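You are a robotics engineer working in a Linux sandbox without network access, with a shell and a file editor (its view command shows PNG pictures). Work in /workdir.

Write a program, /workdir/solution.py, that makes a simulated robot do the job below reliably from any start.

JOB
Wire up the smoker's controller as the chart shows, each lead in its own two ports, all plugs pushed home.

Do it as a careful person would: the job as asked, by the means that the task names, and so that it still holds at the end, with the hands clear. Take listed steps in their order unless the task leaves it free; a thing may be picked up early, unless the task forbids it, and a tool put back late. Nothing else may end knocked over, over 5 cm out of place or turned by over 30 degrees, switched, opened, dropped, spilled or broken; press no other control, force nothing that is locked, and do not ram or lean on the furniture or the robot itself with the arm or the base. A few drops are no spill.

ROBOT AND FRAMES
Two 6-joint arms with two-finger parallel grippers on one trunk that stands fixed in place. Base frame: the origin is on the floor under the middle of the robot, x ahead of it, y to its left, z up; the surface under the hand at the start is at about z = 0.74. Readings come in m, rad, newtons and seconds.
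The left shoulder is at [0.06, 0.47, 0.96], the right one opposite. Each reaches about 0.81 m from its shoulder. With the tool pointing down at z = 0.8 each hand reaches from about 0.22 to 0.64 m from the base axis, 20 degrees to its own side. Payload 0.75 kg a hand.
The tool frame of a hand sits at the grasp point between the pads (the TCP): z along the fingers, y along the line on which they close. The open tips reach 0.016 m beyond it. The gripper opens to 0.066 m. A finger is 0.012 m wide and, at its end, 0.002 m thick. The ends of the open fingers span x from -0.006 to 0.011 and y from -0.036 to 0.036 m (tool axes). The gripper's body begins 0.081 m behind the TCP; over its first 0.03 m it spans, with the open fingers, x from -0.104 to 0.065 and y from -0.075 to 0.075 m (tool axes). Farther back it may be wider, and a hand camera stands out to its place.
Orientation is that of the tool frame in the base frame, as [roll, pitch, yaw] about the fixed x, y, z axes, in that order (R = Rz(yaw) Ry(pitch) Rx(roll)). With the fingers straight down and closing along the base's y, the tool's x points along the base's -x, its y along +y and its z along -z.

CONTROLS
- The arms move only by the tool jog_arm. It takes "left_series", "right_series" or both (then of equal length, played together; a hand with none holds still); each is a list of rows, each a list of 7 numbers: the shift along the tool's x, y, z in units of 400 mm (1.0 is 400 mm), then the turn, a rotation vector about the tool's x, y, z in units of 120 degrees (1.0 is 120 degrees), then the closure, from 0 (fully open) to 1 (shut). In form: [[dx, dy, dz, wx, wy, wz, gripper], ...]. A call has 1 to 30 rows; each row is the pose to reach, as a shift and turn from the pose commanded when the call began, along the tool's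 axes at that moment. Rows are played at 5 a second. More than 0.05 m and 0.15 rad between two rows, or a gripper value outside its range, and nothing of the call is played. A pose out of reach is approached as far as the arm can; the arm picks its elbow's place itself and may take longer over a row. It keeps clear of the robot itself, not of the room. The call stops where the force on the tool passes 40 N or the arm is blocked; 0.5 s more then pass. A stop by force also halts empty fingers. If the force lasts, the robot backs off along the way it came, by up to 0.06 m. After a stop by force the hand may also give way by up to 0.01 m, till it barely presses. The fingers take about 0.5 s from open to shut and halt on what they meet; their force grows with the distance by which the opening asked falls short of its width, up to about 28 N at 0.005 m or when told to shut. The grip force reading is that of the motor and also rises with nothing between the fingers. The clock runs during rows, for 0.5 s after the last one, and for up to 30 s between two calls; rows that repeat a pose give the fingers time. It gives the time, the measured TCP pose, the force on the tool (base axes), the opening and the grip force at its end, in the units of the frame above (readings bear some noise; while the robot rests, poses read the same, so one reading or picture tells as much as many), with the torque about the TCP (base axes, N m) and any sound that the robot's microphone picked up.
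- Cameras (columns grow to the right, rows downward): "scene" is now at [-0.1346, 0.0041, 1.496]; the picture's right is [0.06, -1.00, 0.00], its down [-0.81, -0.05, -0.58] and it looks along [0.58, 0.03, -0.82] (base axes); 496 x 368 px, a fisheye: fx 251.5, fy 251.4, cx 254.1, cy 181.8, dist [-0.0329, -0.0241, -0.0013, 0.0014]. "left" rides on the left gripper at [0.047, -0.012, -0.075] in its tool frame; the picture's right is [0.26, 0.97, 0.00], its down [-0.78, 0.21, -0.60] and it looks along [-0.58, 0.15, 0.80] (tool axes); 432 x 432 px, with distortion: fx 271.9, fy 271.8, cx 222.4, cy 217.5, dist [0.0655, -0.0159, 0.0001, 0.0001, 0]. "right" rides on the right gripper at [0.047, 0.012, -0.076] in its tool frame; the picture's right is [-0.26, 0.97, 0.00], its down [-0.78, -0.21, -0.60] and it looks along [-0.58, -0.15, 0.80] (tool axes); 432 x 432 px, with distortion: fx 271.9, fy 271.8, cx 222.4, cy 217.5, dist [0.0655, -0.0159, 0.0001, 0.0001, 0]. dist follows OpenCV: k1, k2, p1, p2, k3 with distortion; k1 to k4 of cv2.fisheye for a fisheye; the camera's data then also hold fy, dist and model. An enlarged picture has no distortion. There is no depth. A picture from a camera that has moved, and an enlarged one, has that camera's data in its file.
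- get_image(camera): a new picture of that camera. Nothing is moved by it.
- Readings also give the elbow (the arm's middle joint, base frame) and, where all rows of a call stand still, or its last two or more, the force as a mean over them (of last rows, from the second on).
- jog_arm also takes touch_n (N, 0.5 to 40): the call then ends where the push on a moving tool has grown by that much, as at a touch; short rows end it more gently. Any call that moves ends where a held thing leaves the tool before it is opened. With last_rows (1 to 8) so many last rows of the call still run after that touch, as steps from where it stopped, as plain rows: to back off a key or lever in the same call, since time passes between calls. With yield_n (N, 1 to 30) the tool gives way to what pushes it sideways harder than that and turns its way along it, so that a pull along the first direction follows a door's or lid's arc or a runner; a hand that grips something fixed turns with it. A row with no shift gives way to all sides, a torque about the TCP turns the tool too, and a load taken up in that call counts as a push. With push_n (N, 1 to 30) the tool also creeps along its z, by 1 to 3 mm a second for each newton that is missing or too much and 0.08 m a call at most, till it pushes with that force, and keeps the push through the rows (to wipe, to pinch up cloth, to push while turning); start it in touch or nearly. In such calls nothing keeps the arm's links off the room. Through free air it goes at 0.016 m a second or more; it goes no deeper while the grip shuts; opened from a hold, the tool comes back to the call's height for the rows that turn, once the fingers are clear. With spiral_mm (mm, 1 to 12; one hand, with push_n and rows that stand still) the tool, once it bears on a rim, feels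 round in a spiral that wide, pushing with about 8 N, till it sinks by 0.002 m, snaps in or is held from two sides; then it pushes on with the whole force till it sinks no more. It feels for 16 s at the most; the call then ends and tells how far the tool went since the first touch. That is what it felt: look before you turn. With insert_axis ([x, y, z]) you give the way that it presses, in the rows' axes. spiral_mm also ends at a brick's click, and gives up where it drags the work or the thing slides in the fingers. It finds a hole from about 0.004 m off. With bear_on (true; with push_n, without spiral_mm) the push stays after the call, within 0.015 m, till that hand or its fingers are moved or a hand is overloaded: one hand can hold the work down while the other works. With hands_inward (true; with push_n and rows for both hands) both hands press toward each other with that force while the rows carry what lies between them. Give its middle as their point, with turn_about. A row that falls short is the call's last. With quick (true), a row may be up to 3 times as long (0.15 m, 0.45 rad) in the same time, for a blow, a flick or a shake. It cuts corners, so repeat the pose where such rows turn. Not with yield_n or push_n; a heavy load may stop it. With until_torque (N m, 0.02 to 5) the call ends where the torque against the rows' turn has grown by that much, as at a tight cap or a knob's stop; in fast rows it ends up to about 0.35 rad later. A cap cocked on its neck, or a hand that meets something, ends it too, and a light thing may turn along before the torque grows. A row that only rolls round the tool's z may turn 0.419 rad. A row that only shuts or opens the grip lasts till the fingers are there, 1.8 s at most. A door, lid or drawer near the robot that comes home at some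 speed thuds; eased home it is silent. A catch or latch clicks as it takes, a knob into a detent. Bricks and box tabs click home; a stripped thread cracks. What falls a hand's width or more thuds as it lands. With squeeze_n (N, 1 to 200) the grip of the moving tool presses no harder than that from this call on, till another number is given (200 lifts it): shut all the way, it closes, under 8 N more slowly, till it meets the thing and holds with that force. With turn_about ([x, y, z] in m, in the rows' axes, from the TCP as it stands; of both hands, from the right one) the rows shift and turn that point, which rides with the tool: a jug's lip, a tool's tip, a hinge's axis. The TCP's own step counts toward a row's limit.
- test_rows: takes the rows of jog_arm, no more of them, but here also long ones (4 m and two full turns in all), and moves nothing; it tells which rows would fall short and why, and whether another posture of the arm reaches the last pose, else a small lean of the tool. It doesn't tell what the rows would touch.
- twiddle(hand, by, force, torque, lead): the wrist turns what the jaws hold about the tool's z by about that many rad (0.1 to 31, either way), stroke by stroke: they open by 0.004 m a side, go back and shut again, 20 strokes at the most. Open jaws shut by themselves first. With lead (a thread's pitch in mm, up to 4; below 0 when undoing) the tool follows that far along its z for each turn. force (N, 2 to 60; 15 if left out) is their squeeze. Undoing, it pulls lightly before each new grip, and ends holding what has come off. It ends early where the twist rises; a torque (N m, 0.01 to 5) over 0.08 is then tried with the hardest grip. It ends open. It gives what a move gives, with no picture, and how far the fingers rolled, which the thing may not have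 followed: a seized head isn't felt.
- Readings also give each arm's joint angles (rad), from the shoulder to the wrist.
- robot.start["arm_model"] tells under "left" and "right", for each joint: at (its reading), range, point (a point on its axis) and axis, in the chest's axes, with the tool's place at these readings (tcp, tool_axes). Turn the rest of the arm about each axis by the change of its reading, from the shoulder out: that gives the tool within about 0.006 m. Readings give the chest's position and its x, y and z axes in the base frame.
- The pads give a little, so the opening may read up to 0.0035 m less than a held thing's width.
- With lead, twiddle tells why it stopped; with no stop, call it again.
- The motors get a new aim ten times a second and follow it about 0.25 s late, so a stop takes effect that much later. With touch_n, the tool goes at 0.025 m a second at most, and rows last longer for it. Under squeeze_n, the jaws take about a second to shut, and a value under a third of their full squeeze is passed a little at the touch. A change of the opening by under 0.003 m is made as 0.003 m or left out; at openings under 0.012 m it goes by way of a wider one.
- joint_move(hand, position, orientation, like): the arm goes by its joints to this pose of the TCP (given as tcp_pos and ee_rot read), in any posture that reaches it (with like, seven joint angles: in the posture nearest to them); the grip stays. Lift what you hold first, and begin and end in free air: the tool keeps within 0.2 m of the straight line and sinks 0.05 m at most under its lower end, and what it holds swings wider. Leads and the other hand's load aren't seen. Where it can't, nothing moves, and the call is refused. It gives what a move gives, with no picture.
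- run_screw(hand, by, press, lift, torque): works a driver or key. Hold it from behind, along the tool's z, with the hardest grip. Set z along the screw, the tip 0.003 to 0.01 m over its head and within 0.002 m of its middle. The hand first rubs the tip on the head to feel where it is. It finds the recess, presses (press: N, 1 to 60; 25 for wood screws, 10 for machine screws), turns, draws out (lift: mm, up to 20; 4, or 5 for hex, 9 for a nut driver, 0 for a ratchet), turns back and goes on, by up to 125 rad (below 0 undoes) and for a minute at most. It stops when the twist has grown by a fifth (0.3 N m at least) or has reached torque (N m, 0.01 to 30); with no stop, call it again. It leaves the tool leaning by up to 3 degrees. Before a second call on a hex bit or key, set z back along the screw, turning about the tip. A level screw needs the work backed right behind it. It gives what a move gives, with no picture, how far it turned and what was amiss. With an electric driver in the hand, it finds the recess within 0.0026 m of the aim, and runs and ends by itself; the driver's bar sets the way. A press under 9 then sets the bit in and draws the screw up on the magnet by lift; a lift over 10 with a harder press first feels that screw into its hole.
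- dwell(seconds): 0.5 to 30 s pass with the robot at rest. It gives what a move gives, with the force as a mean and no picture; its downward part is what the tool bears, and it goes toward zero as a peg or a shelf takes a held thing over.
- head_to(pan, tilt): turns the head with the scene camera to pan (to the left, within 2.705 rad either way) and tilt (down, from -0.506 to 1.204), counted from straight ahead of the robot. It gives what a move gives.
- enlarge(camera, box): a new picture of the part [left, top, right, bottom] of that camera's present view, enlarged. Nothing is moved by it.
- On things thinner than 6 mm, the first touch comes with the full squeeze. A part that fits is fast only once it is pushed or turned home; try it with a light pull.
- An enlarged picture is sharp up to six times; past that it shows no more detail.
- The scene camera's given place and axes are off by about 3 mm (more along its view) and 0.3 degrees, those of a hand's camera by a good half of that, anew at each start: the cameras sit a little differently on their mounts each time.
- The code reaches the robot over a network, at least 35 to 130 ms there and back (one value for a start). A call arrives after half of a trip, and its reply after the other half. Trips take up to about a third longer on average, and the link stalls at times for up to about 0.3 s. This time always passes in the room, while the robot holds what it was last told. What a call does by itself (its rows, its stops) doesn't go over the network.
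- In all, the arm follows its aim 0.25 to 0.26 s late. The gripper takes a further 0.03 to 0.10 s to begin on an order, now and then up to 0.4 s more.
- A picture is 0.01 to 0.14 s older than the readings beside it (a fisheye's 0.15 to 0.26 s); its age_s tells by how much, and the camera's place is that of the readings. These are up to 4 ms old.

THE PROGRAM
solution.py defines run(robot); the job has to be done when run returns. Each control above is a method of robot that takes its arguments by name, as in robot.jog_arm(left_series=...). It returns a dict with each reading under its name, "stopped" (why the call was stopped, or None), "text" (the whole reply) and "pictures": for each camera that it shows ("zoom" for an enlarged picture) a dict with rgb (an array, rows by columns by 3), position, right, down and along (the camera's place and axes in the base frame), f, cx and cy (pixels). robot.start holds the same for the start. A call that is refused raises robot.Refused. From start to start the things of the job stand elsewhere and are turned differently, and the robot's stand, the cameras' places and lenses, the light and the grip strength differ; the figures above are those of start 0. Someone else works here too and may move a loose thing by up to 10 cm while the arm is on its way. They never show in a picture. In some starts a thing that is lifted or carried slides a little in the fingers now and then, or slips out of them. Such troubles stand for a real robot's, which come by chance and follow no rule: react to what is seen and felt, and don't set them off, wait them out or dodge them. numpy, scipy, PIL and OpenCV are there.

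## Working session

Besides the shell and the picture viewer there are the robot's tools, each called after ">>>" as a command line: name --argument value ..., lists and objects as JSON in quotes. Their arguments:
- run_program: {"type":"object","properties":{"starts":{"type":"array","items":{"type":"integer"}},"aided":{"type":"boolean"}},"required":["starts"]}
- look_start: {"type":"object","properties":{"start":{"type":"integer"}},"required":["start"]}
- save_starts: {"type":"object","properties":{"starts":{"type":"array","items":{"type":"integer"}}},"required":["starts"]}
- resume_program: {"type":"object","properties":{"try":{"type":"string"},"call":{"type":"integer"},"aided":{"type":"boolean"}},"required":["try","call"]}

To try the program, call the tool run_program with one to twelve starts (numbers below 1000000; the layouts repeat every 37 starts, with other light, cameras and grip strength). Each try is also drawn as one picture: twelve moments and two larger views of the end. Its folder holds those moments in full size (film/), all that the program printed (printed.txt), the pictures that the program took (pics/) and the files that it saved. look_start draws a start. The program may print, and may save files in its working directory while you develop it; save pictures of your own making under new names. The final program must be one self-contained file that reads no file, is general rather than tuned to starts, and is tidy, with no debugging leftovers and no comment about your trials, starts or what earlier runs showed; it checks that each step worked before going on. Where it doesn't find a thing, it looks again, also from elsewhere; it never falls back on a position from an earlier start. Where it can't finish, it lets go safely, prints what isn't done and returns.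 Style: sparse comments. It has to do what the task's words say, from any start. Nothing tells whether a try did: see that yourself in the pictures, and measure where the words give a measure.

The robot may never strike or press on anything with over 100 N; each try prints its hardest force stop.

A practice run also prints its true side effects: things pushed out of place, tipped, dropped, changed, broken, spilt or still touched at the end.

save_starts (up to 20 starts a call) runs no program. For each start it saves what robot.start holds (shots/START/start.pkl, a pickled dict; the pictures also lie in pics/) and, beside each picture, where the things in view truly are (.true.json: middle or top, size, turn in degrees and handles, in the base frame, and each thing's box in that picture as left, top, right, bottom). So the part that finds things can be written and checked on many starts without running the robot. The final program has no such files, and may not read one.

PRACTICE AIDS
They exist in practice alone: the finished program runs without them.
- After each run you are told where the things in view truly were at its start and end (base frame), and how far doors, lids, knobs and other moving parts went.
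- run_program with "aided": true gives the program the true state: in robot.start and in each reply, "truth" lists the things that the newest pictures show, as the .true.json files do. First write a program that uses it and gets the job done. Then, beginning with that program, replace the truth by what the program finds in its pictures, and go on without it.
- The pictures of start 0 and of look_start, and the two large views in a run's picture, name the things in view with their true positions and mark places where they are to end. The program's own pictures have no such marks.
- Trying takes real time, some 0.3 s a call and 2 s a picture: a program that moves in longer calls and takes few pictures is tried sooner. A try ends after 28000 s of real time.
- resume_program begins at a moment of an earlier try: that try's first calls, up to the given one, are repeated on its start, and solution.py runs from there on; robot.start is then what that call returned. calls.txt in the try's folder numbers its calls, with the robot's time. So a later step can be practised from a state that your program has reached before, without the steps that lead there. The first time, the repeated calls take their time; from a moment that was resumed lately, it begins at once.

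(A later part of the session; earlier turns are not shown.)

```bash
cd /workdir; sed -n 420,650p src/09_job.py
```

```text
            aim = spots.reshape(-1, 3)[blur(odds, 2).argmax()]
            arm.settle(upright(held, azimuth, mouth + aim + UP * (pin + 0.007)), 0.003, 1)
            if dab % 2 == 0:
                mouth, held = look(0.008), self.in_hand(arm, held)
            above = upright(held, azimuth, mouth + aim + UP * (pin + 0.003))
            arm.line(above)
            if norm((tip() - aim)[:2]) > 0.0012:
                arm.line(above)
            arm.line(shifted(above, -UP * 0.006), 0.003, free=False)
            say(' dab', aim[:2] * 1000, tip() * 1000)
            if norm((tip() - aim)[:2]) < 0.0022 or tip()[2] < -0.003:
                if self.push(arm, held, azimuth, mouth + aim, (7, 11, 15)):
                    return held, mouth, True
                if entered():
                    held = self.in_hand(arm, held)
                if entered():
                    spot = mouth + tip() * [0.5, 0.5, 0]
                    arm.line(upright(held, azimuth, spot + UP * (pin + tip()[2])), free=False)
                    snapped = self.push(arm, held, azimuth, spot, (12, 16, 20, 24))
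                    held = held if snapped else self.in_hand(arm, held)
                    if snapped or entered() and (stalled or tip()[2] < 0.002 - pin):
                        return held, mouth, snapped
                    stalled = True
            odds *= 1 - 0.8 * np.exp(-(norm((spots - tip())[..., :2], axis=2) / 0.0014) ** 4)
            arm.line(shifted(arm.T, UP * (0.006 - min(tip()[2], 0))), free=False)
        raise Trouble(f'the {held.colour} plug does not enter its port')

    def insert(self, arm, held, port, azimuth):
        held = self.in_hand(arm, held)
        goal, azimuth = self.hover(arm, held, port, azimuth)
        if np.abs(goal - arm.q).max() > 0.1:
            self.carry(arm, arm.sweep(arm.q, held.centre, [], goal), 0.015)
        self.trail.append(arm.q)
        held, mouth, snapped = self.enter(arm, held, port, azimuth)
        self.trail, self.room.seated[port] = [], held.colour
        self.doubted.add(port)
        self.seatings[port] += 1
        self.heights.pop(port, None)
        plug = held.moved(arm.T)
        arm.fingers(RELEASE)
        plug = self.standing(arm, plug, mouth)
        if not snapped and plug.face[2] - mouth[2] > HOME:
            by_shoulder = Plug(held.colour, PINCH + held.axis * (BODY / 2 + 0.007), held.axis)
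            arm.settle(upright(by_shoulder, azimuth, plug.face))
            arm.fingers(0, 4)
            snapped = self.push(arm, by_shoulder, azimuth, plug.face * [1, 1, 0] + UP * mouth[2], (11, 15, 19))
            arm.fingers(RELEASE)
            plug = self.standing(arm, plug, mouth)
        say(' seated', snapped, (plug.face - mouth) * 1000, plug.axis)
        if plug.face[2] - mouth[2] < HOME + 0.0007 * snapped:
            self.doubted.discard(port)

    def put_back(self, arm):
        """Lay whatever is still held where it came from, by the way it came."""
        trail, self.trail = self.trail, []
        if trail and arm.closure > 0.9 and arm.width > 0.004:
            arm.relax()
            arm.follow(arm.slide(UP * 0.025), 0.015, free=False)
            arm.follow(trail[np.abs(np.array(trail) - arm.q).sum(1).argmin()::-1], 0.022)

    def withdraw(self, arm):
        """Let go and take the hand out of the way; where it catches on a lead, go back and leave another way."""
        with suppress(Trouble):
            self.put_back(arm)
        if arm.closure > 0.9:
            arm.fingers(RELEASE)
        start, back = arm.q, -arm.T[:3, 2]
        for attempt in (0, 2, 3, 4):
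            try:
                if attempt:
                    arm.follow([start], 0.015, free=False)
                ways = [back * 0.11, back * 0.07, UP * 0.06, back * [0.09, 0.09, 0], back * 0.03]
                paths = [arm.slide(way) for way in ways[attempt:] + ways[:attempt] if arm.T[2, 3] < 0.9]
                for path in [path for path in paths if self.room.passable(arm, [arm.q] + path, arm.width, 0.004)][:1]:
                    arm.follow(path, 0.02)
                return self.park(arm)
            except Trouble as trouble:
                print(f'Leaving another way: {trouble}.')
        raise Trouble(f'the {arm.hand} hand does not get clear')

    def setbacks(self, arm, plug, tilt, yaw):
        """What doubt about this plug, and earlier failures with it, add to the cost of a grip."""
        cost = 2 * ramp(plug.fit, 0.8, 0.55) if plug.fit else 0
        for grip in (move.grip for move in self.failures):
            if grip.plug.colour == plug.colour and norm(grip.plug.centre - plug.centre) < 0.012:
                cost += 1 + 2 * (grip.arm is arm and grip.tilt == tilt) + (grip.arm is arm and grip.yaw == yaw)
        return cost

    def refusals(self, arm, port):
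        return sum(move.grip.arm is arm and move.port == port for move in self.failures)

    def rank(self):
        """How much harder each lead would get by waiting till all others are in."""
        for colour in self.wiring:
            costs = []
            for others in ({}, {i: c for c in self.wiring if c != colour for i in self.wiring[c]}):
                self.room.seated = others
                planner = Planner(self)
                costs.append(min(planner.fresh(arm, colour) for arm in self.arms.values()))
            self.urgency[colour] = min(costs[1] - costs[0], 8)
        self.room.seated = {}

    def open_ports(self, colour):
        return [i for i in self.wiring[colour] if i not in self.room.seated]

    def crossings(self, colour):
        """How much this lead, once in, would lie in the way of ports that are still open."""
        low, high = sorted(PORTS[self.wiring[colour], 1])
        return sum(1 if i >= 6 else 0.3 for i, port in enumerate(PORTS) if low < port[1] < high and i not in self.room.seated)

    def choose(self, undo=True):
        planner, moves = Planner(self), []
        for port in self.doubted if undo else ():
            if self.seatings[port] < 6 and (move := Planner(self).retake(port, len(self.open_ports(self.room.seated[port])) == 1)):
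                return move
        for colour, plugs in self.loose.items():
            ports = self.open_ports(colour)
            move = planner.next_step(plugs, ports) if ports else None
            if len(ports) == 1:
                if undo and price(move) > 12:
                    move = Planner(self).retake(sum(self.wiring[colour]) - ports[0], True) or move
                moves.append(move and move._replace(cost=move.cost - 9))
            elif move:
                extra = 2.5 * min(self.covered[colour], 2) + self.crossings(colour) - self.urgency[colour]
                moves.append(move._replace(cost=move.cost + extra))
        say('options', *[f'{m.grip.plug.colour[:3]}:{m.cost:.1f}' for m in moves if m])
        return cheapest(moves)

    def perform(self, move):
        arm, seated = move.grip.arm, move.grip.plug.axis[2] < -0.99
        say('MOVE', self.robot.n, arm.hand, move.grip.plug.colour, move.grip.plug.centre[:2], 'port', move.port, np.degrees([move.grip.tilt, move.grip.yaw, move.azimuth or 0, (move.lay or np.pi) - np.pi]), move.grip.flip, 'UNPLUG' * int(seated))
        held = self.unplug(move.grip) if seated else self.grasp(move.grip)
        if move.port is None:
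            self.set_down(arm, held, move.grip.flip)
        elif move.lay is not None:
            self.insert(arm, held, move.port, self.lay_over(arm, held, move.port, move.azimuth, move.lay))
        else:
            self.insert(arm, held, move.port, move.azimuth if seated else self.bring_over(arm, held, move.port, move.azimuth))

    def inspect(self):
        """Look whether the seated plugs still stand in their ports, and how deep; more strictly after a jerk."""
        upset = any(arm.upset for arm in self.arms.values())
        for arm in self.arms.values():
            arm.upset = False
        report = []  # dev
        for y in (0.235, 0, -0.235):
            ports = [i for i in self.room.seated if abs(PORTS[i, 1] - y) < 0.12]
            view = self.scene(apply(self.board.T, [0, y, BOX_TOP + 0.02]), 40) if ports else None
            for i in ports:
                colour, place = self.room.seated[i], self.board.ports[i] + UP * BODY / 2

                def in_port(p):
                    return np.r_[(p.centre - place) / [0.0001, 0.001, 0.01], p.axis[:2] / 0.02]

                seen = max((fit_plug(view, Plug(colour, place + UP * z, -UP), in_port, (0.002, 0.001, 0.0005))
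                            for z in (0, 0.004, 0.008)), key=lambda p: p.fit)
                report.append(f'{i}:{seen.fit:.2f}/{(seen.centre[2] - place[2]) * 1000:.1f}')  # dev
                shown = view.sample(place + grid(-0.004, 0.004, -0.004, 0.004, 0.001, 0), colour_map(view.rgb / view.white, colour))[0]
                if seen.fit < 0.3 and shown.mean() < 0.3:
                    print(f'The {colour} plug has come out of its port.')
                    del self.room.seated[i]
                    self.doubted.discard(i)
                elif seen.fit > 0.55:
                    height = seen.centre[2] - place[2]
                    limit = min(self.heights.get(i, 1) + 0.0012, 0.0016) if upset else 0.002 if seen.fit > 0.65 else 0.0035
                    self.heights[i] = height
                    if height > max(limit, 0.0005):
                        self.doubted.add(i)
        say('inspect', *report)

    def wire(self):
        for _ in range(48):
            mark(self)
            self.inspect()
            if len(self.room.seated) == len(PORTS) and not self.doubted:
                return
            self.survey(self.overview())
            move = self.choose() or self.search()
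            if move is None:
                raise Trouble('no way was found to take what is left')
            try:
                self.perform(move)
            except self.mishaps as trouble:
                print(f'Trying again: {trouble}.')
                self.failures.append(move)
            self.withdraw(move.grip.arm)
        raise Trouble('too many tries failed')

    def prepare(self):
        self.find_board()
        self.read_wiring()
        for arm in self.arms.values():
            self.calibrate(arm)
        self.rank()
        say(self.board.T[:2, 3], self.wiring, self.board.pins[:6], np.array(list(self.urgency.values())))

    def let_go(self):
        for arm in self.arms.values():
            with suppress(*self.mishaps):
                if self.room:
                    self.withdraw(arm)
            with suppress(*self.mishaps):
                arm.fingers(max(arm.width, RELEASE))

    def report(self):
        if not self.wiring:
            return print('Not done: no lead is plugged in.')
        for colour, ports in self.wiring.items():
            for port in ports:
                if port not in self.room.seated or port in self.doubted:
                    print(f"Not done: the {colour} plug is not home in {'the controller' if port >= 6 else 'its box'}.")


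def run(robot):
    job = Job(robot)
    try:
        job.prepare()
        job.wire()
        print('All six leads are plugged in as the chart shows.')
    except job.mishaps as trouble:
        print(f'Stopping: {trouble}.')
        job.let_go()
        job.report()
```

```bash
cd /workdir; cat src/01_geom.py src/02_view.py src/07_arm.py
```

```text
"""Wire the smoker's controller as its chart shows."""
from collections import namedtuple
from contextlib import suppress
from itertools import product

import cv2
import numpy as np
from scipy import ndimage
from scipy.optimize import least_squares, linear_sum_assignment
from scipy.spatial.transform import Rotation

SIDE = {'left': 1.0, 'right': -1.0}
UP = np.array([0.0, 0.0, 1.0])
STAR = np.array([[1.0, 0, 0], [-1, 0, 0], [0, 1, 0], [0, -1, 0]])
rad = np.radians
norm = np.linalg.norm


class Trouble(Exception):
    pass


# Geometry

def unit(v):
    return np.asarray(v, float) / (norm(v) + 1e-12)


def rx(a):
    c, s = np.cos(a), np.sin(a)
    return np.array([[1, 0, 0], [0, c, -s], [0, s, c]])


def ry(a):
    c, s = np.cos(a), np.sin(a)
    return np.array([[c, 0, s], [0, 1, 0], [-s, 0, c]])


def rz(a):
    c, s = np.cos(a), np.sin(a)
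    return np.array([[c, -s, 0], [s, c, 0], [0, 0, 1]])


def rotm(v):
    return cv2.Rodrigues(np.array(v, float))[0]


def rotv(R):
    return Rotation.from_matrix(R).as_rotvec()


def pose(R, p):
    T = np.eye(4)
    T[:3, :3], T[:3, 3] = R, p
    return T


def nudge(x):
    return pose(rotm(x[3:]), x[:3])


def inv(T):
    return pose(T[:3, :3].T, -T[:3, :3].T @ T[:3, 3])


def apply(T, pts):
    return np.asarray(pts, float) @ T[:3, :3].T + T[:3, 3]


def shifted(T, d):
    return pose(T[:3, :3], T[:3, 3] + d)


def twist(A, B):
    return np.r_[B[:3, 3] - A[:3, 3], rotv(B[:3, :3] @ A[:3, :3].T)]


def heading(a):
    return np.array([np.cos(a), np.sin(a), 0.0])


def bearing(v):
    return np.arctan2(v[1], v[0])


def wrap(a):
    return (a + np.pi) % (2 * np.pi) - np.pi


def across(axis):
    u = unit(np.cross(axis, np.eye(3)[np.argmin(np.abs(axis))]))
    return u, np.cross(axis, u)


def frame(z, x, p):
    z = unit(z)
    x = unit(x - z * np.dot(x, z))
    return pose(np.array([x, np.cross(z, x), z]).T, p)


def grid(x0, x1, y0, y1, step, z):
    """Points of a level plane laid out like a picture taken from above by the robot."""
    X, Y = np.meshgrid(np.arange(x1, x0 - step / 2, -step), np.arange(y1, y0 - step / 2, -step), indexing='ij')
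    return np.dstack([X, Y, np.full_like(X, z)])


# Arm kinematics

Q_LOW = np.array([-3.054, -1.815, 0.035, -3.054, -1.832, -3.054])
Q_HIGH = np.array([3.054, 1.221, 3.106, 3.054, 2.199, 3.054])
UPPER, FORE, HAND, CRANK = np.hypot(0.05955, 0.3), 0.3, 0.1998, np.arctan2(0.05955, 0.3)
FLANGE = np.array([[0.0, 0, 1], [0, 1, 0], [-1, 0, 0]])


def shoulder(hand):
    return np.array([0.06, 0.47 * SIDE[hand], 0.96])


def links(hand, q):
    s = -SIDE[hand]
    R = rz(s * q[0]) @ ry(q[1])
    elbow = shoulder(hand) + R @ [0.05955, 0, 0.3]
    R = R @ ry(q[2] - np.pi / 2)
    wrist = elbow + R[:, 0] * FORE
    R = R @ rx(s * q[3]) @ ry(q[4]) @ rx(s * q[5])
    return elbow, wrist, pose(R @ FLANGE, wrist + R[:, 0] * HAND)


def fk(hand, q):
    return links(hand, q)[2]


def ik(hand, T):
    s = -SIDE[hand]
    w = T[:3, 3] - HAND * T[:3, 2] - shoulder(hand)
    d = norm(w)
    if not 0.14 < d < UPPER + FORE - 1e-4:
        return []
    lean = np.arctan2(np.hypot(w[0], w[1]), w[2]) - np.arccos((d * d + UPPER ** 2 - FORE ** 2) / (2 * d * UPPER))
    bend = np.pi - np.arccos((UPPER ** 2 + FORE ** 2 - d * d) / (2 * UPPER * FORE))
    M = (rz(bearing(w)) @ ry(lean + bend - np.pi / 2)).T @ T[:3, :3] @ FLANGE.T
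    return [np.array([s * bearing(w), lean - CRANK, bend + CRANK, s * np.arctan2(k * M[1, 0], -k * M[2, 0]),
                      k * np.arccos(np.clip(M[0, 0], -1, 1)), s * np.arctan2(k * M[0, 1], k * M[0, 2])]) for k in (1, -1)]


def jacobian(hand, q):
    T = fk(hand, q)
    J = np.zeros((6, 6))
    for i in range(6):
        D = fk(hand, q + 1e-5 * np.eye(6)[i])
        W = D[:3, :3] @ T[:3, :3].T
        J[:, i] = np.r_[D[:3, 3] - T[:3, 3], W[2, 1], W[0, 2], W[1, 0]] / 1e-5
    return J


# Pictures

def gray(rgb):
    return rgb.astype(np.float32) @ np.float32([0.3, 0.5, 0.2])


def blur(img, sigma):
    return cv2.GaussianBlur(np.float32(img), (0, 0), sigma)


def summit(score):
    """The highest value of a map, with its column and row to a fraction of a cell."""
    r, c = np.unravel_index(np.argmax(score), score.shape)
    if not (0 < r < score.shape[0] - 1 and 0 < c < score.shape[1] - 1):
        return 0.0, np.array([c, r], float)
    s = score[r - 1:r + 2, c - 1:c + 2].astype(float)
    mixed = (s[2, 2] + s[0, 0] - s[0, 2] - s[2, 0]) / 4
    H = np.array([[s[1, 0] + s[1, 2] - 2 * s[1, 1] - 1e-9, mixed], [mixed, s[0, 1] + s[2, 1] - 2 * s[1, 1] - 1e-9]])
    step = np.linalg.lstsq(H, [(s[1, 0] - s[1, 2]) / 2, (s[0, 1] - s[2, 1]) / 2], rcond=None)[0]
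    return s[1, 1], np.array([c, r]) + np.clip(step, -1, 1)


class View:
    def __init__(self, pic):
        self.rgb = np.ascontiguousarray(pic['rgb'])
        self.size = np.array(self.rgb.shape[1::-1])
        self.given = frame(pic['along'], np.array(pic['right'], float), pic['position'])
        self.T = self.given
        self.K = np.array([[pic['f'], 0, pic['cx']], [0, pic.get('fy', pic['f']), pic['cy']], [0, 0, 1.0]])
        self.f = self.K[0, 0]
        self.dist = np.zeros(5) if pic.get('dist') is None else np.array(pic['dist'], float)
        self.fish = pic.get('model') == 'fisheye'
        self.masks = None

    @property
    def eye(self):
        return self.T[:3, 3]

    def project(self, pts, T=None):
        p = apply(inv(self.T if T is None else T), pts)
        xy = p[..., :2] / np.maximum(p[..., 2:], 1e-4)
        r2 = (xy ** 2).sum(-1, keepdims=True)
        if self.fish:
            r = np.sqrt(r2) + 1e-12
            t = np.arctan(r)
            xy = xy * t * (1 + sum(k * t ** (2 * i + 2) for i, k in enumerate(self.dist))) / r
        else:
            r2 = np.minimum(r2, 2.0)
            xy = xy * (1 + self.dist[0] * r2 + self.dist[1] * r2 ** 2)
        return xy * self.K.diagonal()[:2] + self.K[:2, 2]

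    def sights(self, uv):
        undo = cv2.fisheye.undistortPoints if self.fish else cv2.undistortPoints
        xy = undo(np.array(uv, float).reshape(-1, 1, 2), self.K, self.dist).reshape(np.shape(uv))
        return np.concatenate([xy, np.ones_like(xy[..., :1])], -1)

    def rays(self, uv):
        d = self.sights(uv) @ self.T[:3, :3].T
        return d / norm(d, axis=-1, keepdims=True)

    def on_plane(self, uv, z):
        d = self.rays(uv)
        return self.eye + d * (z - self.eye[2]) / np.minimum(d[..., 2:], -1e-3)

    def behind(self, point, z):
        """The place at this height that shows where the point does."""
        return self.eye + (point - self.eye) * (z - self.eye[2]) / (point[2] - self.eye[2])

    def inside(self, uv, border=0):
        return ((uv >= border) & (uv <= self.size - 1 - border)).all(-1)

    def sample(self, pts, img=None):
        uv = np.clip(self.project(pts), -99, 9999).astype(np.float32)
        return cv2.remap(self.rgb if img is None else img, uv, None, cv2.INTER_LINEAR), self.inside(uv)

    def box(self, pts, pad=0):
        """The square part of the picture that holds these points."""
        uv = self.project(np.reshape(pts, (-1, 3)))
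        half = min((uv.max(0) - uv.min(0)).max() / 2 + pad, self.size.min() / 2 - 1)
        mid = np.clip((uv.max(0) + uv.min(0)) / 2, half, self.size - 1 - half)
        return [float(v) for v in np.r_[mid - half, mid + half]]


def mosaic(views, pts):
    out, best = np.zeros(pts.shape, np.float32), np.zeros(pts.shape[:2])
    for v in views:
        img, ok = v.sample(pts)
        uv = v.project(pts)
        weight = ok * v.f * (1 + np.minimum(uv, v.size - 1 - uv).min(-1) / 500)
        out[weight > best] = img[weight > best]
        best = np.maximum(best, weight)
    return out, best > 0


# Driving the soft arms

BAND = np.array([0.003, 0.02, 0.007, 0.002, 0.003, 0.002])  # rad of command that friction takes up
STIFFNESS = np.array([200.0, 170, 300, 50, 95, 20])
FIX_DOUBT = np.r_[[0.05] * 6, 0.006, 0.006, 0.002, 0.002, 0.002, 0.003, [0.004] * 3]
SPAN = 0.066


class Arm:
    """Joint vectors are as the motors read them; poses are true ones, through the learned fix."""

    def __init__(self, robot, hand):
        self.robot, self.hand = robot, hand
        self.fix, self.sightings = np.zeros(15), []  # joint offsets, base shift, camera mount
        self.read(robot.start)
        self.order, self.centre = fk(hand, self.q), np.zeros(6)
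        self.closure, self.heard, self.upset = 0.0, '', False
        self.lens = View(robot.start['pictures'][hand])
        self.white = white_point(self.lens.rgb)
        self.mount = inv(fk(hand, self.q)) @ self.lens.given

    def sharpen(self, q, T):
        weight = np.repeat([1e4, 1e3], 3)
        J = jacobian(self.hand, q) * weight[:, None]
        return q + np.linalg.solve(J.T @ J + np.eye(6) * 400 ** 2, J.T @ (twist(fk(self.hand, q), T) * weight))

    def read(self, reply):
        get = {key: reply.get(f'{self.hand}_{key}') for key in ('joint angles', 'ee_rot', 'tcp_pos', 'gripper_width')}
        T = pose(Rotation.from_euler('xyz', get['ee_rot']).as_matrix(), get['tcp_pos'])
        self.q = self.sharpen(np.delete(np.array(get['joint angles'], float), 2), T)
        self.width = get['gripper_width']
        self.reply = reply

    def tool(self, q, fix=None):
        fix = self.fix if fix is None else fix
        return shifted(fk(self.hand, q + fix[:6]), fix[6:9])

    def camera(self, q, fix=None):
        return self.tool(q, fix) @ self.mount @ nudge((self.fix if fix is None else fix)[9:])

    @property
    def T(self):
        return self.tool(self.q)

    def solve(self, T, margin=0.04):
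        found = ik(self.hand, shifted(T, -self.fix[6:9]))
        if found:
            q = wrap(found[0] - self.fix[:6])
            if (q > Q_LOW + margin).all() and (q < Q_HIGH - margin).all() and q[4] > 2 * margin:
                return q
        return None

    def reach(self, T):
        q = self.solve(T, 0.01)
        if q is None:
            raise Trouble(f'the {self.hand} arm does not reach there')
        return q

    def look(self, pts=None, pad=0):
        """A picture from this hand, enlarged round the given points."""
        if pts is None:
            view = View(self.robot.get_image(camera=self.hand)['pictures'][self.hand])
        else:
            self.lens.T = self.camera(self.q)
            view = View(self.robot.enlarge(camera=self.hand, box=self.lens.box(pts, pad))['pictures']['zoom'])
        view.q = self.sharpen(self.q, view.given @ inv(self.mount))
        view.T, view.white = self.camera(view.q), self.white
        free = np.ones(view.rgb.shape[:2], np.uint8)
        for corners in finger_corners(self.width):
            uv = np.clip(view.project(apply(self.tool(view.q), corners)), -9999, 9999)
            cv2.fillConvexPoly(free, cv2.convexHull(np.int32(uv)), 0)
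        view.free = cv2.erode(free, np.ones((7, 7), np.uint8))
        return view

    def learn(self, view, covariance):
        wobble = np.diag(np.repeat([0.0006, 0.002], 3) ** 2)
        self.sightings.append((view.q, view.T, np.linalg.cholesky(np.linalg.inv(covariance + wobble)).T))

        def misfit(fix):
            errors = [(inv(T) @ self.camera(q, fix), W) for q, T, W in self.sightings]
            return np.r_[np.ravel([W @ np.r_[D[:3, 3], rotv(D[:3, :3])] for D, W in errors]), fix / FIX_DOUBT]

        sol = least_squares(misfit, self.fix, x_scale=FIX_DOUBT, loss='soft_l1', f_scale=2, max_nfev=12)
        self.fix = sol.x
        return norm(sol.fun[-21:-15])

    def ordered(self):
        found = ik(self.hand, self.order)
        return min(found, key=lambda q: np.abs(q - self.q).sum()) if found else self.q + self.centre

    def play(self, aims, step=0.04, hold=0):
        """Send joint aims as rows."""
        rows, last = [], self.ordered()
        for aim in aims:
            poses = [fk(self.hand, last + (aim - last) * t) for t in np.linspace(0, 1, 7)]
            rates = np.array([twist(a, b) for a, b in zip(poses, poses[1:])]) * 6
            n = int(max(norm(rates[:, :3], axis=1).max() / step, norm(rates[:, 3:], axis=1).max() / 0.135,
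                        np.abs(aim - last).max() / 0.25)) + 1
            rows += [fk(self.hand, last + (aim - last) * k / n) for k in range(1, n + 1)]
            last = aim
        rows += [rows[-1] if rows else self.order] * hold
        self.heard = ''
        for i in range(0, len(rows), 30):
            steps = [inv(self.order) @ T for T in rows[i:i + 30]]
            series = [[*map(float, np.r_[D[:3, 3] / 0.4, rotv(D[:3, :3]) / rad(120), self.closure])] for D in steps]
            try:
                reply = self.robot.jog_arm(**{self.hand + '_series': series})
            except self.robot.Refused as refusal:
                raise self.halted(f'refused to move: {refusal}')
            self.read(reply)
            self.heard += str(reply.get('heard') or '')
            self.upset |= 'pop' in self.heard or bool(reply['stopped'])
            self.order = rows[i:i + 30][-1]
            if reply['stopped'] or 'out of reach' in reply['text']:
                raise self.halted(reply['stopped'] or 'fell short of a pose')

    def halted(self, why):
        self.order, self.centre = fk(self.hand, self.q), np.zeros(6)
        return Trouble(f'the {self.hand} arm {why}')

    def follow(self, path, step=0.04, free=True, hold=0):
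        """Go along joint waypoints, leading each joint by its friction."""
        last, aims = self.q, []
        lead = np.clip((self.ordered() - self.q - self.centre) / BAND, -1, 1)
        for q in path:
            moving = np.abs(q - last) > 0.0006
            lead = np.where(moving, np.sign(q - last), lead)
            if not aims and len(path) > 1:
                aims.append(last + self.centre + BAND * lead)
            aims.append(q + self.centre + BAND * lead)
            before, last = last, q
        self.play(aims, step, hold)
        if free:
            slack = self.ordered() - self.q
            slid = (self.q - before) * lead > 0.002
            self.centre += 0.7 * slid * (slack - BAND * lead - self.centre)
            self.centre = np.clip(self.centre, slack - BAND, slack + BAND)

    def straight(self, goal, step=0.02):
        start = self.T
        e = twist(start, goal)
        n = int(max(norm(e[:3]) / step, norm(e[3:]) / 0.12)) + 1
        path = [self.reach(pose(rotm(e[3:] * k / n) @ start[:3, :3], start[:3, 3] + e[:3] * k / n)) for k in range(1, n + 1)]
        if n > 1 and np.abs(np.diff(path, axis=0)).max() > 1:
            raise Trouble(f'the {self.hand} wrist would have to swing round')
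        return path

    def aimed(self, q, point, place):
        """The joints that bring a point of the tool to a place, the wrist staying as it is."""
        q = q.copy()
        for _ in range(3):
            at = apply(self.tool(q), point)
            J = np.array([apply(self.tool(q + d), point) - at for d in np.eye(6)[:3] * 1e-4]).T / 1e-4
            q[:3] += np.linalg.solve(J.T @ J + np.eye(3) * 0.001, J.T @ (place - at))
            q[2] = np.clip(q[2], 0.6, 2.9)
        return q

    def sweep(self, start, point, route, goal):
        """Waypoints that take a point of the tool along a route of (place, share of the wrist's turn)."""
        path = [start]
        stations = [(apply(self.tool(start), point), 0), *route, (apply(self.tool(goal), point), 1)]
        for (a, s), (b, t) in zip(stations, stations[1:]):
            n = int(max(norm(b - a) / 0.028, (t - s) * np.abs(goal - start)[3:].sum() / 0.15)) + 1
            for k in np.arange(1, n + 1) / n:
                wrist = start[3:] + (goal - start)[3:] * (s + (t - s) * k)
                path.append(self.aimed(np.r_[path[-1][:3], wrist], point, a + (b - a) * k))
        return path[1:-1] + [goal]

    def slide(self, way):
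        """Waypoints that shift the tool, turning it only where its reach leaves no choice."""
        try:
            return self.straight(shifted(self.T, way))
        except Trouble:
            return self.sweep(self.q, np.zeros(3), [], self.aimed(self.q, np.zeros(3), self.T[:3, 3] + way))

    def line(self, goal, step=0.02, free=True):
        self.follow(self.straight(goal, step), step * 1.3, free)

    def settle(self, goal, tolerance=0.001, tries=3):
        for _ in range(tries):
            if norm(twist(self.T, goal)[:3]) > tolerance:
                self.line(goal)

    def press(self, goal, point, force):
        """Aim beyond a pose by as much as gives this force at a point of the tool."""
        lever = self.T[:3, :3] @ point
        give = jacobian(self.hand, self.q).T @ np.r_[force, np.cross(lever, force)] / STIFFNESS
        self.play([self.reach(goal) + self.centre + give + BAND * np.clip(give / 0.002, -1, 1)], 0.01, 2)

    def relax(self):
        self.play([self.q + self.centre], 0.02, 1)

    def fingers(self, width, rows=3):
        self.closure = float(np.clip(1 - width / SPAN, 0, 1))
        self.play([], hold=rows)
```

```bash
cd /workdir; cat src/03_board.py src/04_locate.py src/05_plugs.py src/06_chart.py
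```

```text
# The board, in its own frame: the origin lies under the middle of the row of box ports

TABLE, PLANK, BOX_TOP, UNIT_TOP = 0.74, 0.758, 0.784, 0.8007
BOX_Y = (0.31, 0.235, 0.16, -0.16, -0.235, -0.31)
PORTS = np.array([[0.0, y, BOX_TOP] for y in BOX_Y] + [[0.0132, 0.035 * (2.5 - i), UNIT_TOP] for i in range(6)])
BOXES = [(-0.02, 0.04, y - 0.03, y + 0.03, BOX_TOP) for y in BOX_Y]
UNIT = (-0.008, 0.101, -0.11, 0.11, UNIT_TOP)
BASE = (-0.029, 0.12, -0.36, 0.36, PLANK)
SHEET = (-0.06, 0.13, -0.37, 0.37, 0.0005)


def within(p, block, pad=0.0):
    x0, x1, y0, y1 = block[:4]
    return (p[..., 0] > x0 - pad) & (p[..., 0] < x1 + pad) & (p[..., 1] > y0 - pad) & (p[..., 1] < y1 + pad)


def spot_board(view):
    """Match six light boxes beside a dark controller; gives the fit and the board's pose."""
    step, best = 0.003, (0.0, None)
    cells = grid(-0.06, 0.066, -0.36, 0.36, step, BOX_TOP)
    light = sum(within(cells, (-0.044, 0.038, y - 0.03, y + 0.03)) for y in BOX_Y)
    pattern = blur(light - 0.6 * within(cells, (-0.032, 0.1, -0.11, 0.11)), 1)
    for yaw in rad(np.arange(-16, 17, 2)):
        field = grid(0.25, 0.85, -0.7, 0.7, step, BOX_TOP)
        img = view.sample(field @ rz(yaw).T)[0].min(2).astype(np.float32)
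        fit, (c, r) = summit(cv2.matchTemplate(img, pattern, cv2.TM_CCOEFF_NORMED))
        if fit > best[0]:
            best = fit, pose(rz(yaw), rz(yaw) @ (field[0, 0] - cells[0, 0] - np.array([r, c, 0]) * step))
    return best


def spot_port(view, place, ringed, reach):
    """Find a port's mouth near its expected place; gives the fit, its pixel and its radius."""
    step = 0.0004
    half = 0.007 + reach
    cells = grid(-half, half, -half, half, step, 0) + place
    img, ok = view.sample(cells, gray(view.rgb))
    r = norm(grid(-0.0068, 0.0068, -0.0068, 0.0068, step, 0), axis=2)
    best = (0.0, None, 0.0)
    for radius in (0.0025, 0.0035) if ok.mean() > 0.8 else ():
        pattern = blur((r > radius) + 3.0 * ringed * (np.abs(r - radius - 0.0004) < 0.0004), 1.3)
        fit, (col, row) = summit(cv2.matchTemplate(img, pattern, cv2.TM_CCOEFF_NORMED))
        if fit > best[0]:
            best = fit, view.project(cells[0, 0] - np.array([row, col, 0]) * step - [0.0068, 0.0068, 0]), radius
    return best


class Board:
    def __init__(self, T, views):
        """Settle the board's pose and the error of the scene camera on the ports seen in these views."""
        self.T, self.camera_error, self.pins = T, np.eye(4), np.full(len(PORTS), 0.01)
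        for reach in (0.01, 0.002):
            seen = []
            for v in views:
                for i, p in enumerate(self.ports):
                    fit, uv, radius = spot_port(v, p, i >= 6, reach)
                    if fit > 0.6:
                        self.pins[i] = 0.014 if radius < 0.003 else 0.01  # narrow ports take the long pins
                        seen.append((v, i, uv))
            if len({i for _, i, _ in seen}) < 9:
                raise Trouble('the ports of the board are not in plain view')

            def misfit(x):
                B, E = T @ pose(rz(x[2]), [x[0], x[1], 0]), nudge(x[3:])
                return np.r_[np.ravel([v.project(apply(B, PORTS[i]), v.given @ E) - uv for v, i, uv in seen]) / 0.3,
                             x[3:] / [0.003, 0.003, 0.005, 0.005, 0.005, 0.005]]

            x = least_squares(misfit, least_squares(misfit, np.zeros(9), x_scale=0.01).x, x_scale=0.01, loss='soft_l1').x
            self.T, self.camera_error = T @ pose(rz(x[2]), [x[0], x[1], 0]), nudge(x[3:])
            for v in views:
                v.T = v.given @ self.camera_error
        self.sheets = {z: mosaic(views, apply(self.T, grid(*SHEET, z)))[0] for z in (BOX_TOP, UNIT_TOP)}

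    @property
    def ports(self):
        return apply(self.T, PORTS)

    def local(self, pts):
        return apply(inv(self.T), pts)

    def paint(self, pts, z):
        uv = (np.array([SHEET[3], SHEET[1]]) - pts[..., 1::-1]) / SHEET[4]
        return cv2.remap(self.sheets[z], np.clip(uv, -99, 9999).astype(np.float32), None, cv2.INTER_LINEAR)


# Where a hand's camera stands, told from the marks on the board

MARKS = ([(p, 0.007, 0.007) for p in PORTS]
         + [(p + [0.0265, side * 0.012, 0], 0.0115, 0.016) for p in PORTS[:6] for side in (-1, 1)]
         + [(p + [0.0265, 0, 0], 0.015, 0.011) for p in PORTS[6:]]
         + [(np.array([0.083, y, UNIT_TOP]), 0.011, 0.02) for y in (0.085, 0.052, -0.004)])


def finger_corners(width):
    """Two fingers, each as a tip and a root of four corners, in tool axes."""
    ends = ((0.016, -0.003, 0.007, 0.003), (-0.057, -0.028, 0.028, 0.022))
    return np.array([[[x, side * (width / 2 + y), z] for z, x0, x1, thick in ends for x in (x0, x1) for y in (0, thick)]
                     for side in (1, -1)])


def detail(img):
    return blur(img, 0.8) - blur(img, 4)


def rough_place(view, board):
    """Slide, turn and raise the camera till the print on the board's top faces lines up."""
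    step, pad, best = 0.002, 40, (0.0, view.T)
    start, mid = view.T, view.on_plane(view.size * [0.5, 0.35], BOX_TOP)
    grey, faces = blur(gray(view.rgb), 1.2), []
    for z, blocks in ((BOX_TOP, BOXES), (UNIT_TOP, [UNIT])):
        cells = grid(-0.02, 0.1, -0.34, 0.34, step, z)
        top = np.float32(sum(within(cells, b) for b in blocks))
        faces.append((apply(board.T, grid(-0.02 - pad * step, 0.1 + pad * step, -0.34 - pad * step, 0.34 + pad * step, step, z)),
                      top, top * detail(gray(board.paint(cells, z)))))
    for yaw in rad(np.arange(-12, 13, 3)):
        for rise in (-0.04, -0.02, 0, 0.02, 0.04):
            view.T = pose(rz(yaw), mid - rz(yaw) @ mid + UP * rise) @ start
            agree, energy = 0, 1e4
            for field, top, pattern in faces:
                seen = cv2.erode(view.sample(field, view.free)[0], np.ones((5, 5), np.uint8))
                img = detail(view.sample(field, grey)[0]) * seen
                agree = agree + cv2.matchTemplate(img, pattern, cv2.TM_CCORR)
                energy = energy + cv2.matchTemplate(img * img, top, cv2.TM_CCORR)
            fit, (c, r) = summit(agree / np.sqrt(np.abs(energy)))
            if fit > best[0]:
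                best = fit, shifted(view.T, board.T[:3, :3] @ [r - pad, c - pad, 0] * step)
    view.T = best[1]


def match_marks(view, board, reach):
    found, due, step, grey = [], 0, 0.0005 if reach < 0.005 else 0.001, gray(view.rgb)
    for centre, hx, hy in MARKS:
        cells = grid(-hx, hx, -hy, hy, step, 0) + centre
        corners = apply(board.T, cells[[0, 0, -1, -1], [0, -1, 0, -1]])
        away = apply(board.T, centre) - view.eye
        if not view.inside(view.project(corners), 2).all() or -unit(away)[2] < 0.2 or away @ view.T[:3, 2] < 0.02:
            continue
        if view.sample(apply(board.T, cells), view.free)[0].mean() < 0.9:
            continue
        due += 1
        field = grid(-hx - reach, hx + reach, -hy - reach, hy + reach, step, 0) + centre
        soft = max(0.5 * step * view.f / norm(away), 0.4)
        img = blur(view.sample(apply(board.T, field), blur(grey, soft))[0], 0.7)
        pattern = blur(gray(board.paint(cells, centre[2])), 0.7)
        fit, (c, r) = summit(cv2.matchTemplate(img, pattern, cv2.TM_CCOEFF_NORMED))
        if fit > 0.7:
            seen = centre + np.array([reach - r * step, reach - c * step, 0])
            found.append((apply(board.T, centre), view.project(apply(board.T, seen)), 0.15 + 0.0001 * view.f / norm(away)))
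    return found, due


def locate(view, board, doubt, reaches, share):
    """Correct the view's pose on the marks; gives the covariance of the result, or None."""
    start, x = view.T, np.zeros(6)
    doubt = np.repeat(doubt, 3)
    for reach in reaches:
        found, due = match_marks(view, board, reach)
        if len(found) < 3:
            view.T = start
            return None
        pts, uv, sigma = (np.array(a) for a in zip(*found))

        def misfit(x, slack):
            return np.r_[((view.project(pts, start @ nudge(x)) - uv) / (sigma[:, None] * slack)).ravel(), x / doubt]

        for slack in (10, 3, 1):
            sol = least_squares(misfit, x, x_scale=0.01, loss='cauchy', f_scale=2, args=(slack,))
            x = sol.x
        view.T = start @ nudge(x)
    good = norm(sol.fun[:-6].reshape(-1, 2), axis=1) < 4
    view.dbg = pts, sol.fun[:-6].reshape(-1, 2) * sigma[:, None], uv, good, due
    if good.sum() < max(3, share * due):
        view.T = start
        return None
    return np.linalg.inv(sol.jac.T @ sol.jac + np.diag(0.01 / doubt ** 2))



def find_ring(view, place, radius, light, reach):
    """How much of the ring round a port is seen, and its middle; a whole ring is ranged by its width."""
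    step, half, grey = 0.00015, 0.00033, gray(view.rgb)
    edges = ((-half, 1), (half, -1 if light else 1))
    cells = grid(-reach - 0.0048, reach + 0.0048, -reach - 0.0048, reach + 0.0048, step, 0) + place
    slopes = np.array(np.gradient(blur(view.sample(cells, grey)[0], 1.3)))
    slopes /= norm(slopes, axis=0) + 0.25
    offsets = np.mgrid[-32:33, -32:33] * step
    r, best = norm(offsets, axis=0) + 1e-9, (-1.0, None, radius)
    for size in radius * np.array([0.93, 1, 1.07]):
        band = sum(sign * np.exp(-((r - size - d) / 0.0002) ** 2) for d, sign in edges)
        patterns = np.float32(offsets / r * band / np.abs(band).sum())
        fit, (col, row) = summit(sum(cv2.matchTemplate(a, b, cv2.TM_CCORR) for a, b in zip(slopes, patterns)))
        if fit > best[0]:
            best = fit, cells[32, 32] - np.array([row, col, 0]) * step, size
    fit, centre, size = best
    turns = np.linspace(0, 2 * np.pi, 72, endpoint=False)
    spokes = np.array([heading(a + bearing(place - view.eye)) for a in turns])
    along = np.arange(-30, 31) * 0.00004
    slope = np.gradient(blur(view.sample(centre + spokes[:, None] * (size + along[:, None]), grey)[0], (1.5)), axis=1)
    score = sum(sign * ndimage.shift(slope, (0, -d / 0.00004), order=1) for d, sign in edges)
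    score = blur(score, 1.5)[:, 14:-14]
    found, terms = along[14:-14][score.argmax(1)], np.c_[spokes[:, :2], np.ones(72), np.cos(turns) ** 2]
    sol = least_squares(lambda x: np.r_[terms @ x - found / 0.00008, x[3] / 2], np.zeros(4), loss='cauchy')
    x = sol.x * 0.00008
    seen = centre + np.r_[x[:2], 0]
    view.dbg = fit, size + x[2], seen
    return fit * (np.mean(np.abs(sol.fun[:72]) < 2) > 0.55), view.eye + (seen - view.eye) * (radius / (size + x[2]) if fit > 0.8 else 1)

# Plugs

RADIUS, BODY, RELIEF = 0.0075, 0.028, 0.01
LYING = TABLE + RADIUS
COLOURS = {'red': (-1, 12, 0.35), 'orange': (22, 8, 0.5), 'yellow': (50, 9, 0.42),
           'green': (130, 35, 0.22), 'blue': (221, 16, 0.35), 'purple': (266, 24, 0.25)}


def white_point(rgb):
    px = rgb.reshape(-1, 3).astype(np.float32)
    px = px[(px.min(1) > 30) & (px.max(1) < 245)]
    return np.median(px / px.mean(1, keepdims=True), 0)


def colour_map(rgb, colour):
    hue, width, least = COLOURS[colour]
    h, s, v = cv2.split(cv2.cvtColor(blur(rgb, 0.7) / 255, cv2.COLOR_RGB2HSV))
    off = np.abs((h - hue + 180) % 360 - 180)
    return np.clip((width - off) / 3 + 0.5, 0, 1) * np.clip((s - least) / 0.12 + 0.5, 0, 1) * np.clip(s * v / 0.025 - 0.7, 0, 1)


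class Plug:
    def __init__(self, colour, centre, axis, fit=0.0):
        self.colour, self.centre, self.axis, self.fit = colour, np.array(centre, float), unit(axis), fit

    @property
    def face(self):
        return self.centre + self.axis * BODY / 2

    def moved(self, T):
        return Plug(self.colour, apply(T, self.centre), T[:3, :3] @ self.axis, self.fit)

    def rims(self):
        u, v = across(self.axis)
        a = np.linspace(0, 2 * np.pi, 36, endpoint=False)[:, None]
        ring = np.cos(a) * u + np.sin(a) * v
        return np.vstack([self.face - self.axis * s + ring * (0.99 * RADIUS - r)
                          for s, r in ((0, 0), (BODY - 0.001, 0), (BODY, 0.001))])


def resting(plug, pin):
    """How far a plug is from lying on the table, flat or propped on its pin."""
    sine, cosine = plug.axis[2], norm(plug.axis[:2])
    height = max(RADIUS * cosine + BODY / 2 * (np.hypot(sine, 0.03) - 0.03), 0.002 * cosine - (BODY / 2 + pin) * sine)
    off = np.array([(plug.centre[2] - TABLE - height) / 0.001, sine / 0.1])
    return np.sign(off) * np.sqrt(np.log1p(off ** 2))


def plug_patterns():
    """What a lying plug looks like from above at 1 mm a cell, for every turn."""
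    cells = grid(-0.03, 0.03, -0.03, 0.03, 0.001, 0)
    out = []
    for turn in rad(np.arange(0, 360, 6)):
        ahead, aside = np.moveaxis(cells @ rz(turn), 2, 0)[:2]
        s, t = np.abs(ahead), np.abs(aside)
        body = (s < 0.0135) & (t > 0.003) & (t < 0.007)
        tail = (ahead < -0.016) & (s < 0.027) & (t < 0.0025)
        flanks = (s < 0.0135) & (t > 0.0085) & (t < 0.0125)
        nose = (ahead > 0.016) & (s < 0.025) & (t < 0.006)
        shoulders = (ahead < -0.017) & (s < 0.027) & (t > 0.0055) & (t < 0.009)
        parts = ((body, 0.85), (tail, 0.15), (flanks, -0.5), (nose, -0.25), (shoulders, -0.1))
        out.append((turn, np.float32(sum(w * m / m.sum() for m, w in parts))))
    return out


PATTERNS = plug_patterns()


def lead_mask(img, colour):
    mask = colour_map(img, colour)
    strength = blur(np.ptp(img, axis=2), 0.7) * (mask > 0.3)
    return mask * np.clip((strength / (ndimage.maximum_filter(strength, 9) + 1e-3) - 0.35) / 0.2, 0, 1)


def spot_plugs(mask, cells, colour):
    """Plugs in a colour mask of a level plane sampled at 1 mm, the clearest first."""
    mask = np.pad(blur(mask, 0.8), 38)
    thick, found = blur(mask, 4.5), []
    for r, c in np.argwhere((thick == ndimage.maximum_filter(thick, 9)) & (thick > 0.5)):
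        crop = mask[max(r - 38, 0):r + 39, max(c - 38, 0):c + 39]
        if crop.shape != (77, 77):
            continue
        scores = [cv2.matchTemplate(crop, pattern, cv2.TM_CCORR) for _, pattern in PATTERNS]
        k = int(np.argmax([s.max() for s in scores]))
        dr, dc = np.unravel_index(scores[k].argmax(), scores[k].shape)
        centre = cells[0, 0] - np.array([r + dr - 46, c + dc - 46, 0]) * 0.001
        found.append(Plug(colour, centre, heading(PATTERNS[k][0]), scores[k].max()))
    kept = []
    for p in sorted(found, key=lambda p: -p.fit):
        if p.fit > 0.56 and all(norm(p.centre - k.centre) > 0.015 for k in kept):
            kept.append(p)
    return kept


def crossings_under(masks, colour):
    """How many times other leads break this one's mask by lying over it."""
    others = ndimage.binary_dilation(np.max([m for c, m in masks.items() if c != colour], 0) > 0.4, iterations=3)
    labels, _ = ndimage.label(masks[colour] > 0.35, np.ones((3, 3)))
    parts = [k for k in np.unique(labels[others]) if k and np.sum(labels == k) > 30]
    return max(len(parts) - 1, 0)


def outline(uv):
    order = cv2.convexHull(np.float32(uv), returnPoints=False).ravel()
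    edges = np.roll(uv[order], -1, 0) - uv[order]
    order, edges = order[norm(edges, axis=1) > 1e-3], edges[norm(edges, axis=1) > 1e-3]
    normals = edges[:, ::-1] * [1, -1] / norm(edges, axis=1, keepdims=True)
    return order, edges, normals * np.sign(np.sum(normals * (uv[order] - uv.mean(0))))


def beyond(uv, pts):
    """How far pixels lie outside the convex outline of others."""
    order, _, normals = outline(uv)
    return (pts @ normals.T - (normals * uv[order]).sum(1)).max(1)


def plug_edges(view, plug, mask, rivals, img, reach):
    """The body's edges near its outline, but for those against other leads, which may lie in front of it."""
    rims = plug.rims()
    uv = view.project(rims)
    order, edges, normals = outline(uv)
    run = np.r_[0, np.cumsum(norm(edges, axis=1))]
    at = np.linspace(0, run[-1], 160, endpoint=False)
    k = np.searchsorted(run, at, 'right') - 1
    t = ((at - run[k]) / (run[k + 1] - run[k]))[:, None]
    pts, normals = uv[order[k]] + edges[k] * t, normals[k]
    scale = view.f / norm(plug.centre - view.eye)
    stride = max(0.5, scale * 0.00005)
    steps = np.arange(-1, 1.001, 1 / (round(max(reach * scale, 2) / stride) + 5))
    steps = steps / (steps[1] - steps[0]) * stride
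    lines = np.float32(pts[:, None] + normals[:, None] * steps[:, None])
    inner, outer, colours = (cv2.remap(a, lines, None, cv2.INTER_LINEAR) for a in (mask, rivals, img))
    change = norm(colours[:, 7:-3] - colours[:, 3:-7], axis=2)
    score = np.sqrt(change) * np.clip(2 * (inner[:, :-10] - inner[:, 10:]), 0, 1)
    j = np.clip(score.argmax(1), 1, score.shape[1] - 2)
    a, b, c = (score[np.arange(len(j)), j + d] for d in (-1, 0, 1))
    offset = steps[5 + j] + stride * np.clip(0.5 * (a - c) / np.minimum(a - 2 * b + c, -1e-9), -1, 1)
    tail = plug.centre - plug.axis * BODY / 2
    u, v = across(plug.axis)
    neck = view.project(np.array([tail - plug.axis * s + 0.0048 * (np.cos(a) * u + np.sin(a) * v)
                                  for s in (-0.002, RELIEF) for a in np.arange(0, 6.2, 0.52)]))
    ok = (b > 2.5) & view.inside(lines).all(1) & (beyond(neck, pts) > 0) & (outer[np.arange(len(j)), j + 10] < 0.5)
    return (pts + normals * offset[:, None])[ok]


def fit_plug(view, plug, prior, reaches=(0.004, 0.002, 0.0008, 0.0005), among_leads=True):
    """Lay the body's outline on the picture; the result's fit is the share of it that is seen."""
    view.masks = view.masks or {colour: colour_map(view.rgb / view.white, colour) for colour in COLOURS}
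    mask, img = view.masks[plug.colour], blur(view.rgb, 0.7)
    rivals = np.max([other for colour, other in view.masks.items() if colour != plug.colour], 0) * among_leads
    u, v = across(plug.axis)
    scale = view.f / norm(plug.centre - view.eye)

    def placed(x):
        return Plug(plug.colour, plug.centre + x[:3], plug.axis + u * x[3] + v * x[4])

    x = np.zeros(5)
    for reach in reaches:
        edge = plug_edges(view, placed(x), mask, rivals, img, reach)
        if len(edge) < 30:
            return Plug(plug.colour, plug.centre, plug.axis, 0.0)
        sigma = 0.3 + scale * (0.0001 + 0.1 * reach)

        def misfit(x):
            off = beyond(view.project(placed(x).rims()), edge) / sigma
            return np.r_[np.sign(off) * np.sqrt(np.log1p(off ** 2)) * 0.5, prior(placed(x))]

        x = least_squares(misfit, x, x_scale=[0.001] * 3 + [0.03] * 2, max_nfev=15).x
    result = placed(x)
    view.dbg = edge
    result.fit = np.sum(np.abs(beyond(view.project(result.rims()), edge)) < 0.6 + scale * 0.0003) / 160
    return result



# The chart

def stripes(view, board):
    """The two ends of each colour's stripe behind the board, in pixels, the top row first."""
    edge = view.project(apply(board.T, [[0.1, -0.3, PLANK], [0.1, 0.3, PLANK]]))[:, 1].max()
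    found = []
    for colour in COLOURS:
        mask = colour_map(view.rgb / view.white, colour) > 0.5
        mask[int(np.clip(edge, 0, view.size[1])):] = False
        labels, count = ndimage.label(mask)
        lines = []
        for k in np.flatnonzero(np.bincount(labels.ravel())[1:] > 30) + 1:
            uv = np.argwhere(labels == k)[:, ::-1]
            _, spread, axes = np.linalg.svd(uv - uv.mean(0), full_matrices=False)
            way = axes[0] * np.sign(axes[0, 0])
            run = np.percentile((uv - uv.mean(0)) @ way, [1, 99])
            if spread[0] > 7 * spread[1] and way[0] > 0.8 and 0.06 < np.ptp(run) / view.f < 0.25:
                lines.append((colour, uv.mean(0) + run[:, None] * way))
        found += lines
    if not found:
        return []
    groups = [[b for b in found if (np.abs(b[1] - a[1]).mean(0) < np.array([0.03, 0.17]) * view.f).all()] for a in found]
    return sorted(max(groups, key=len), key=lambda stripe: stripe[1][:, 1].mean())


def glyphs(patch, light):
    """The print in a patch, cut to its own bounds and brought to one size."""
    ink = (patch - np.median(patch)) * (1 if light else -1)
    rows, columns = np.nonzero(ink > 0.45 * np.percentile(ink, 99) + 1e-6)
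    if len(rows) < 20:
        return np.zeros(24 * 64)
    ink = blur(cv2.resize(ink[rows.min():rows.max() + 1, columns.min():columns.max() + 1], (64, 24)), 1.2)
    return unit(ink.ravel() - ink.mean())


def read_chart(view, board):
    """Each colour's two ports, by likeness of the chart's print to the print beside the ports."""
    rows = stripes(view, board)
    colours = [colour for colour, _ in rows]
    if len(rows) < 5 or len(set(colours)) < len(rows):
        return None
    ends = np.float32([[u, 40 * k + 40] for k in range(len(rows)) for u in (50, 250)])
    H = cv2.findHomography(ends, np.float32([uv for _, uv in rows]).reshape(-1, 2), cv2.RANSAC, 3.0)[0]
    if H is None:
        return None
    flat = cv2.warpPerspective(gray(view.rgb), H, (420, 280), flags=cv2.INTER_LINEAR | cv2.WARP_INVERSE_MAP)
    colours += [colour for colour in COLOURS if colour not in colours]  # a hidden last row takes what is left
    wiring = {colour: [] for colour in colours}
    for first, columns, half, light in ((0, slice(275, 375), 0.027, False), (6, slice(14, 42), 0.012, True)):
        printed = [glyphs(gray(board.paint(grid(0.015, 0.0375, -half, half, 0.0005, 0) + port, port[2])), light)
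                   for port in PORTS[first:first + 6]]
        charted = [glyphs(flat[40 * k + 17:40 * k + 46, columns], light) for k in range(6)]
        likeness = np.array(charted) @ np.array(printed).T
        view.dbg = getattr(view, 'dbg', []) + [likeness]
        match = linear_sum_assignment(-likeness)[1]
        if np.sum((likeness.argmax(1) == match) & (likeness.max(1) > 0.55)) < 5:
            return None
        for colour, k in zip(colours, match):
            wiring[colour].append(first + int(k))
    return wiring
```

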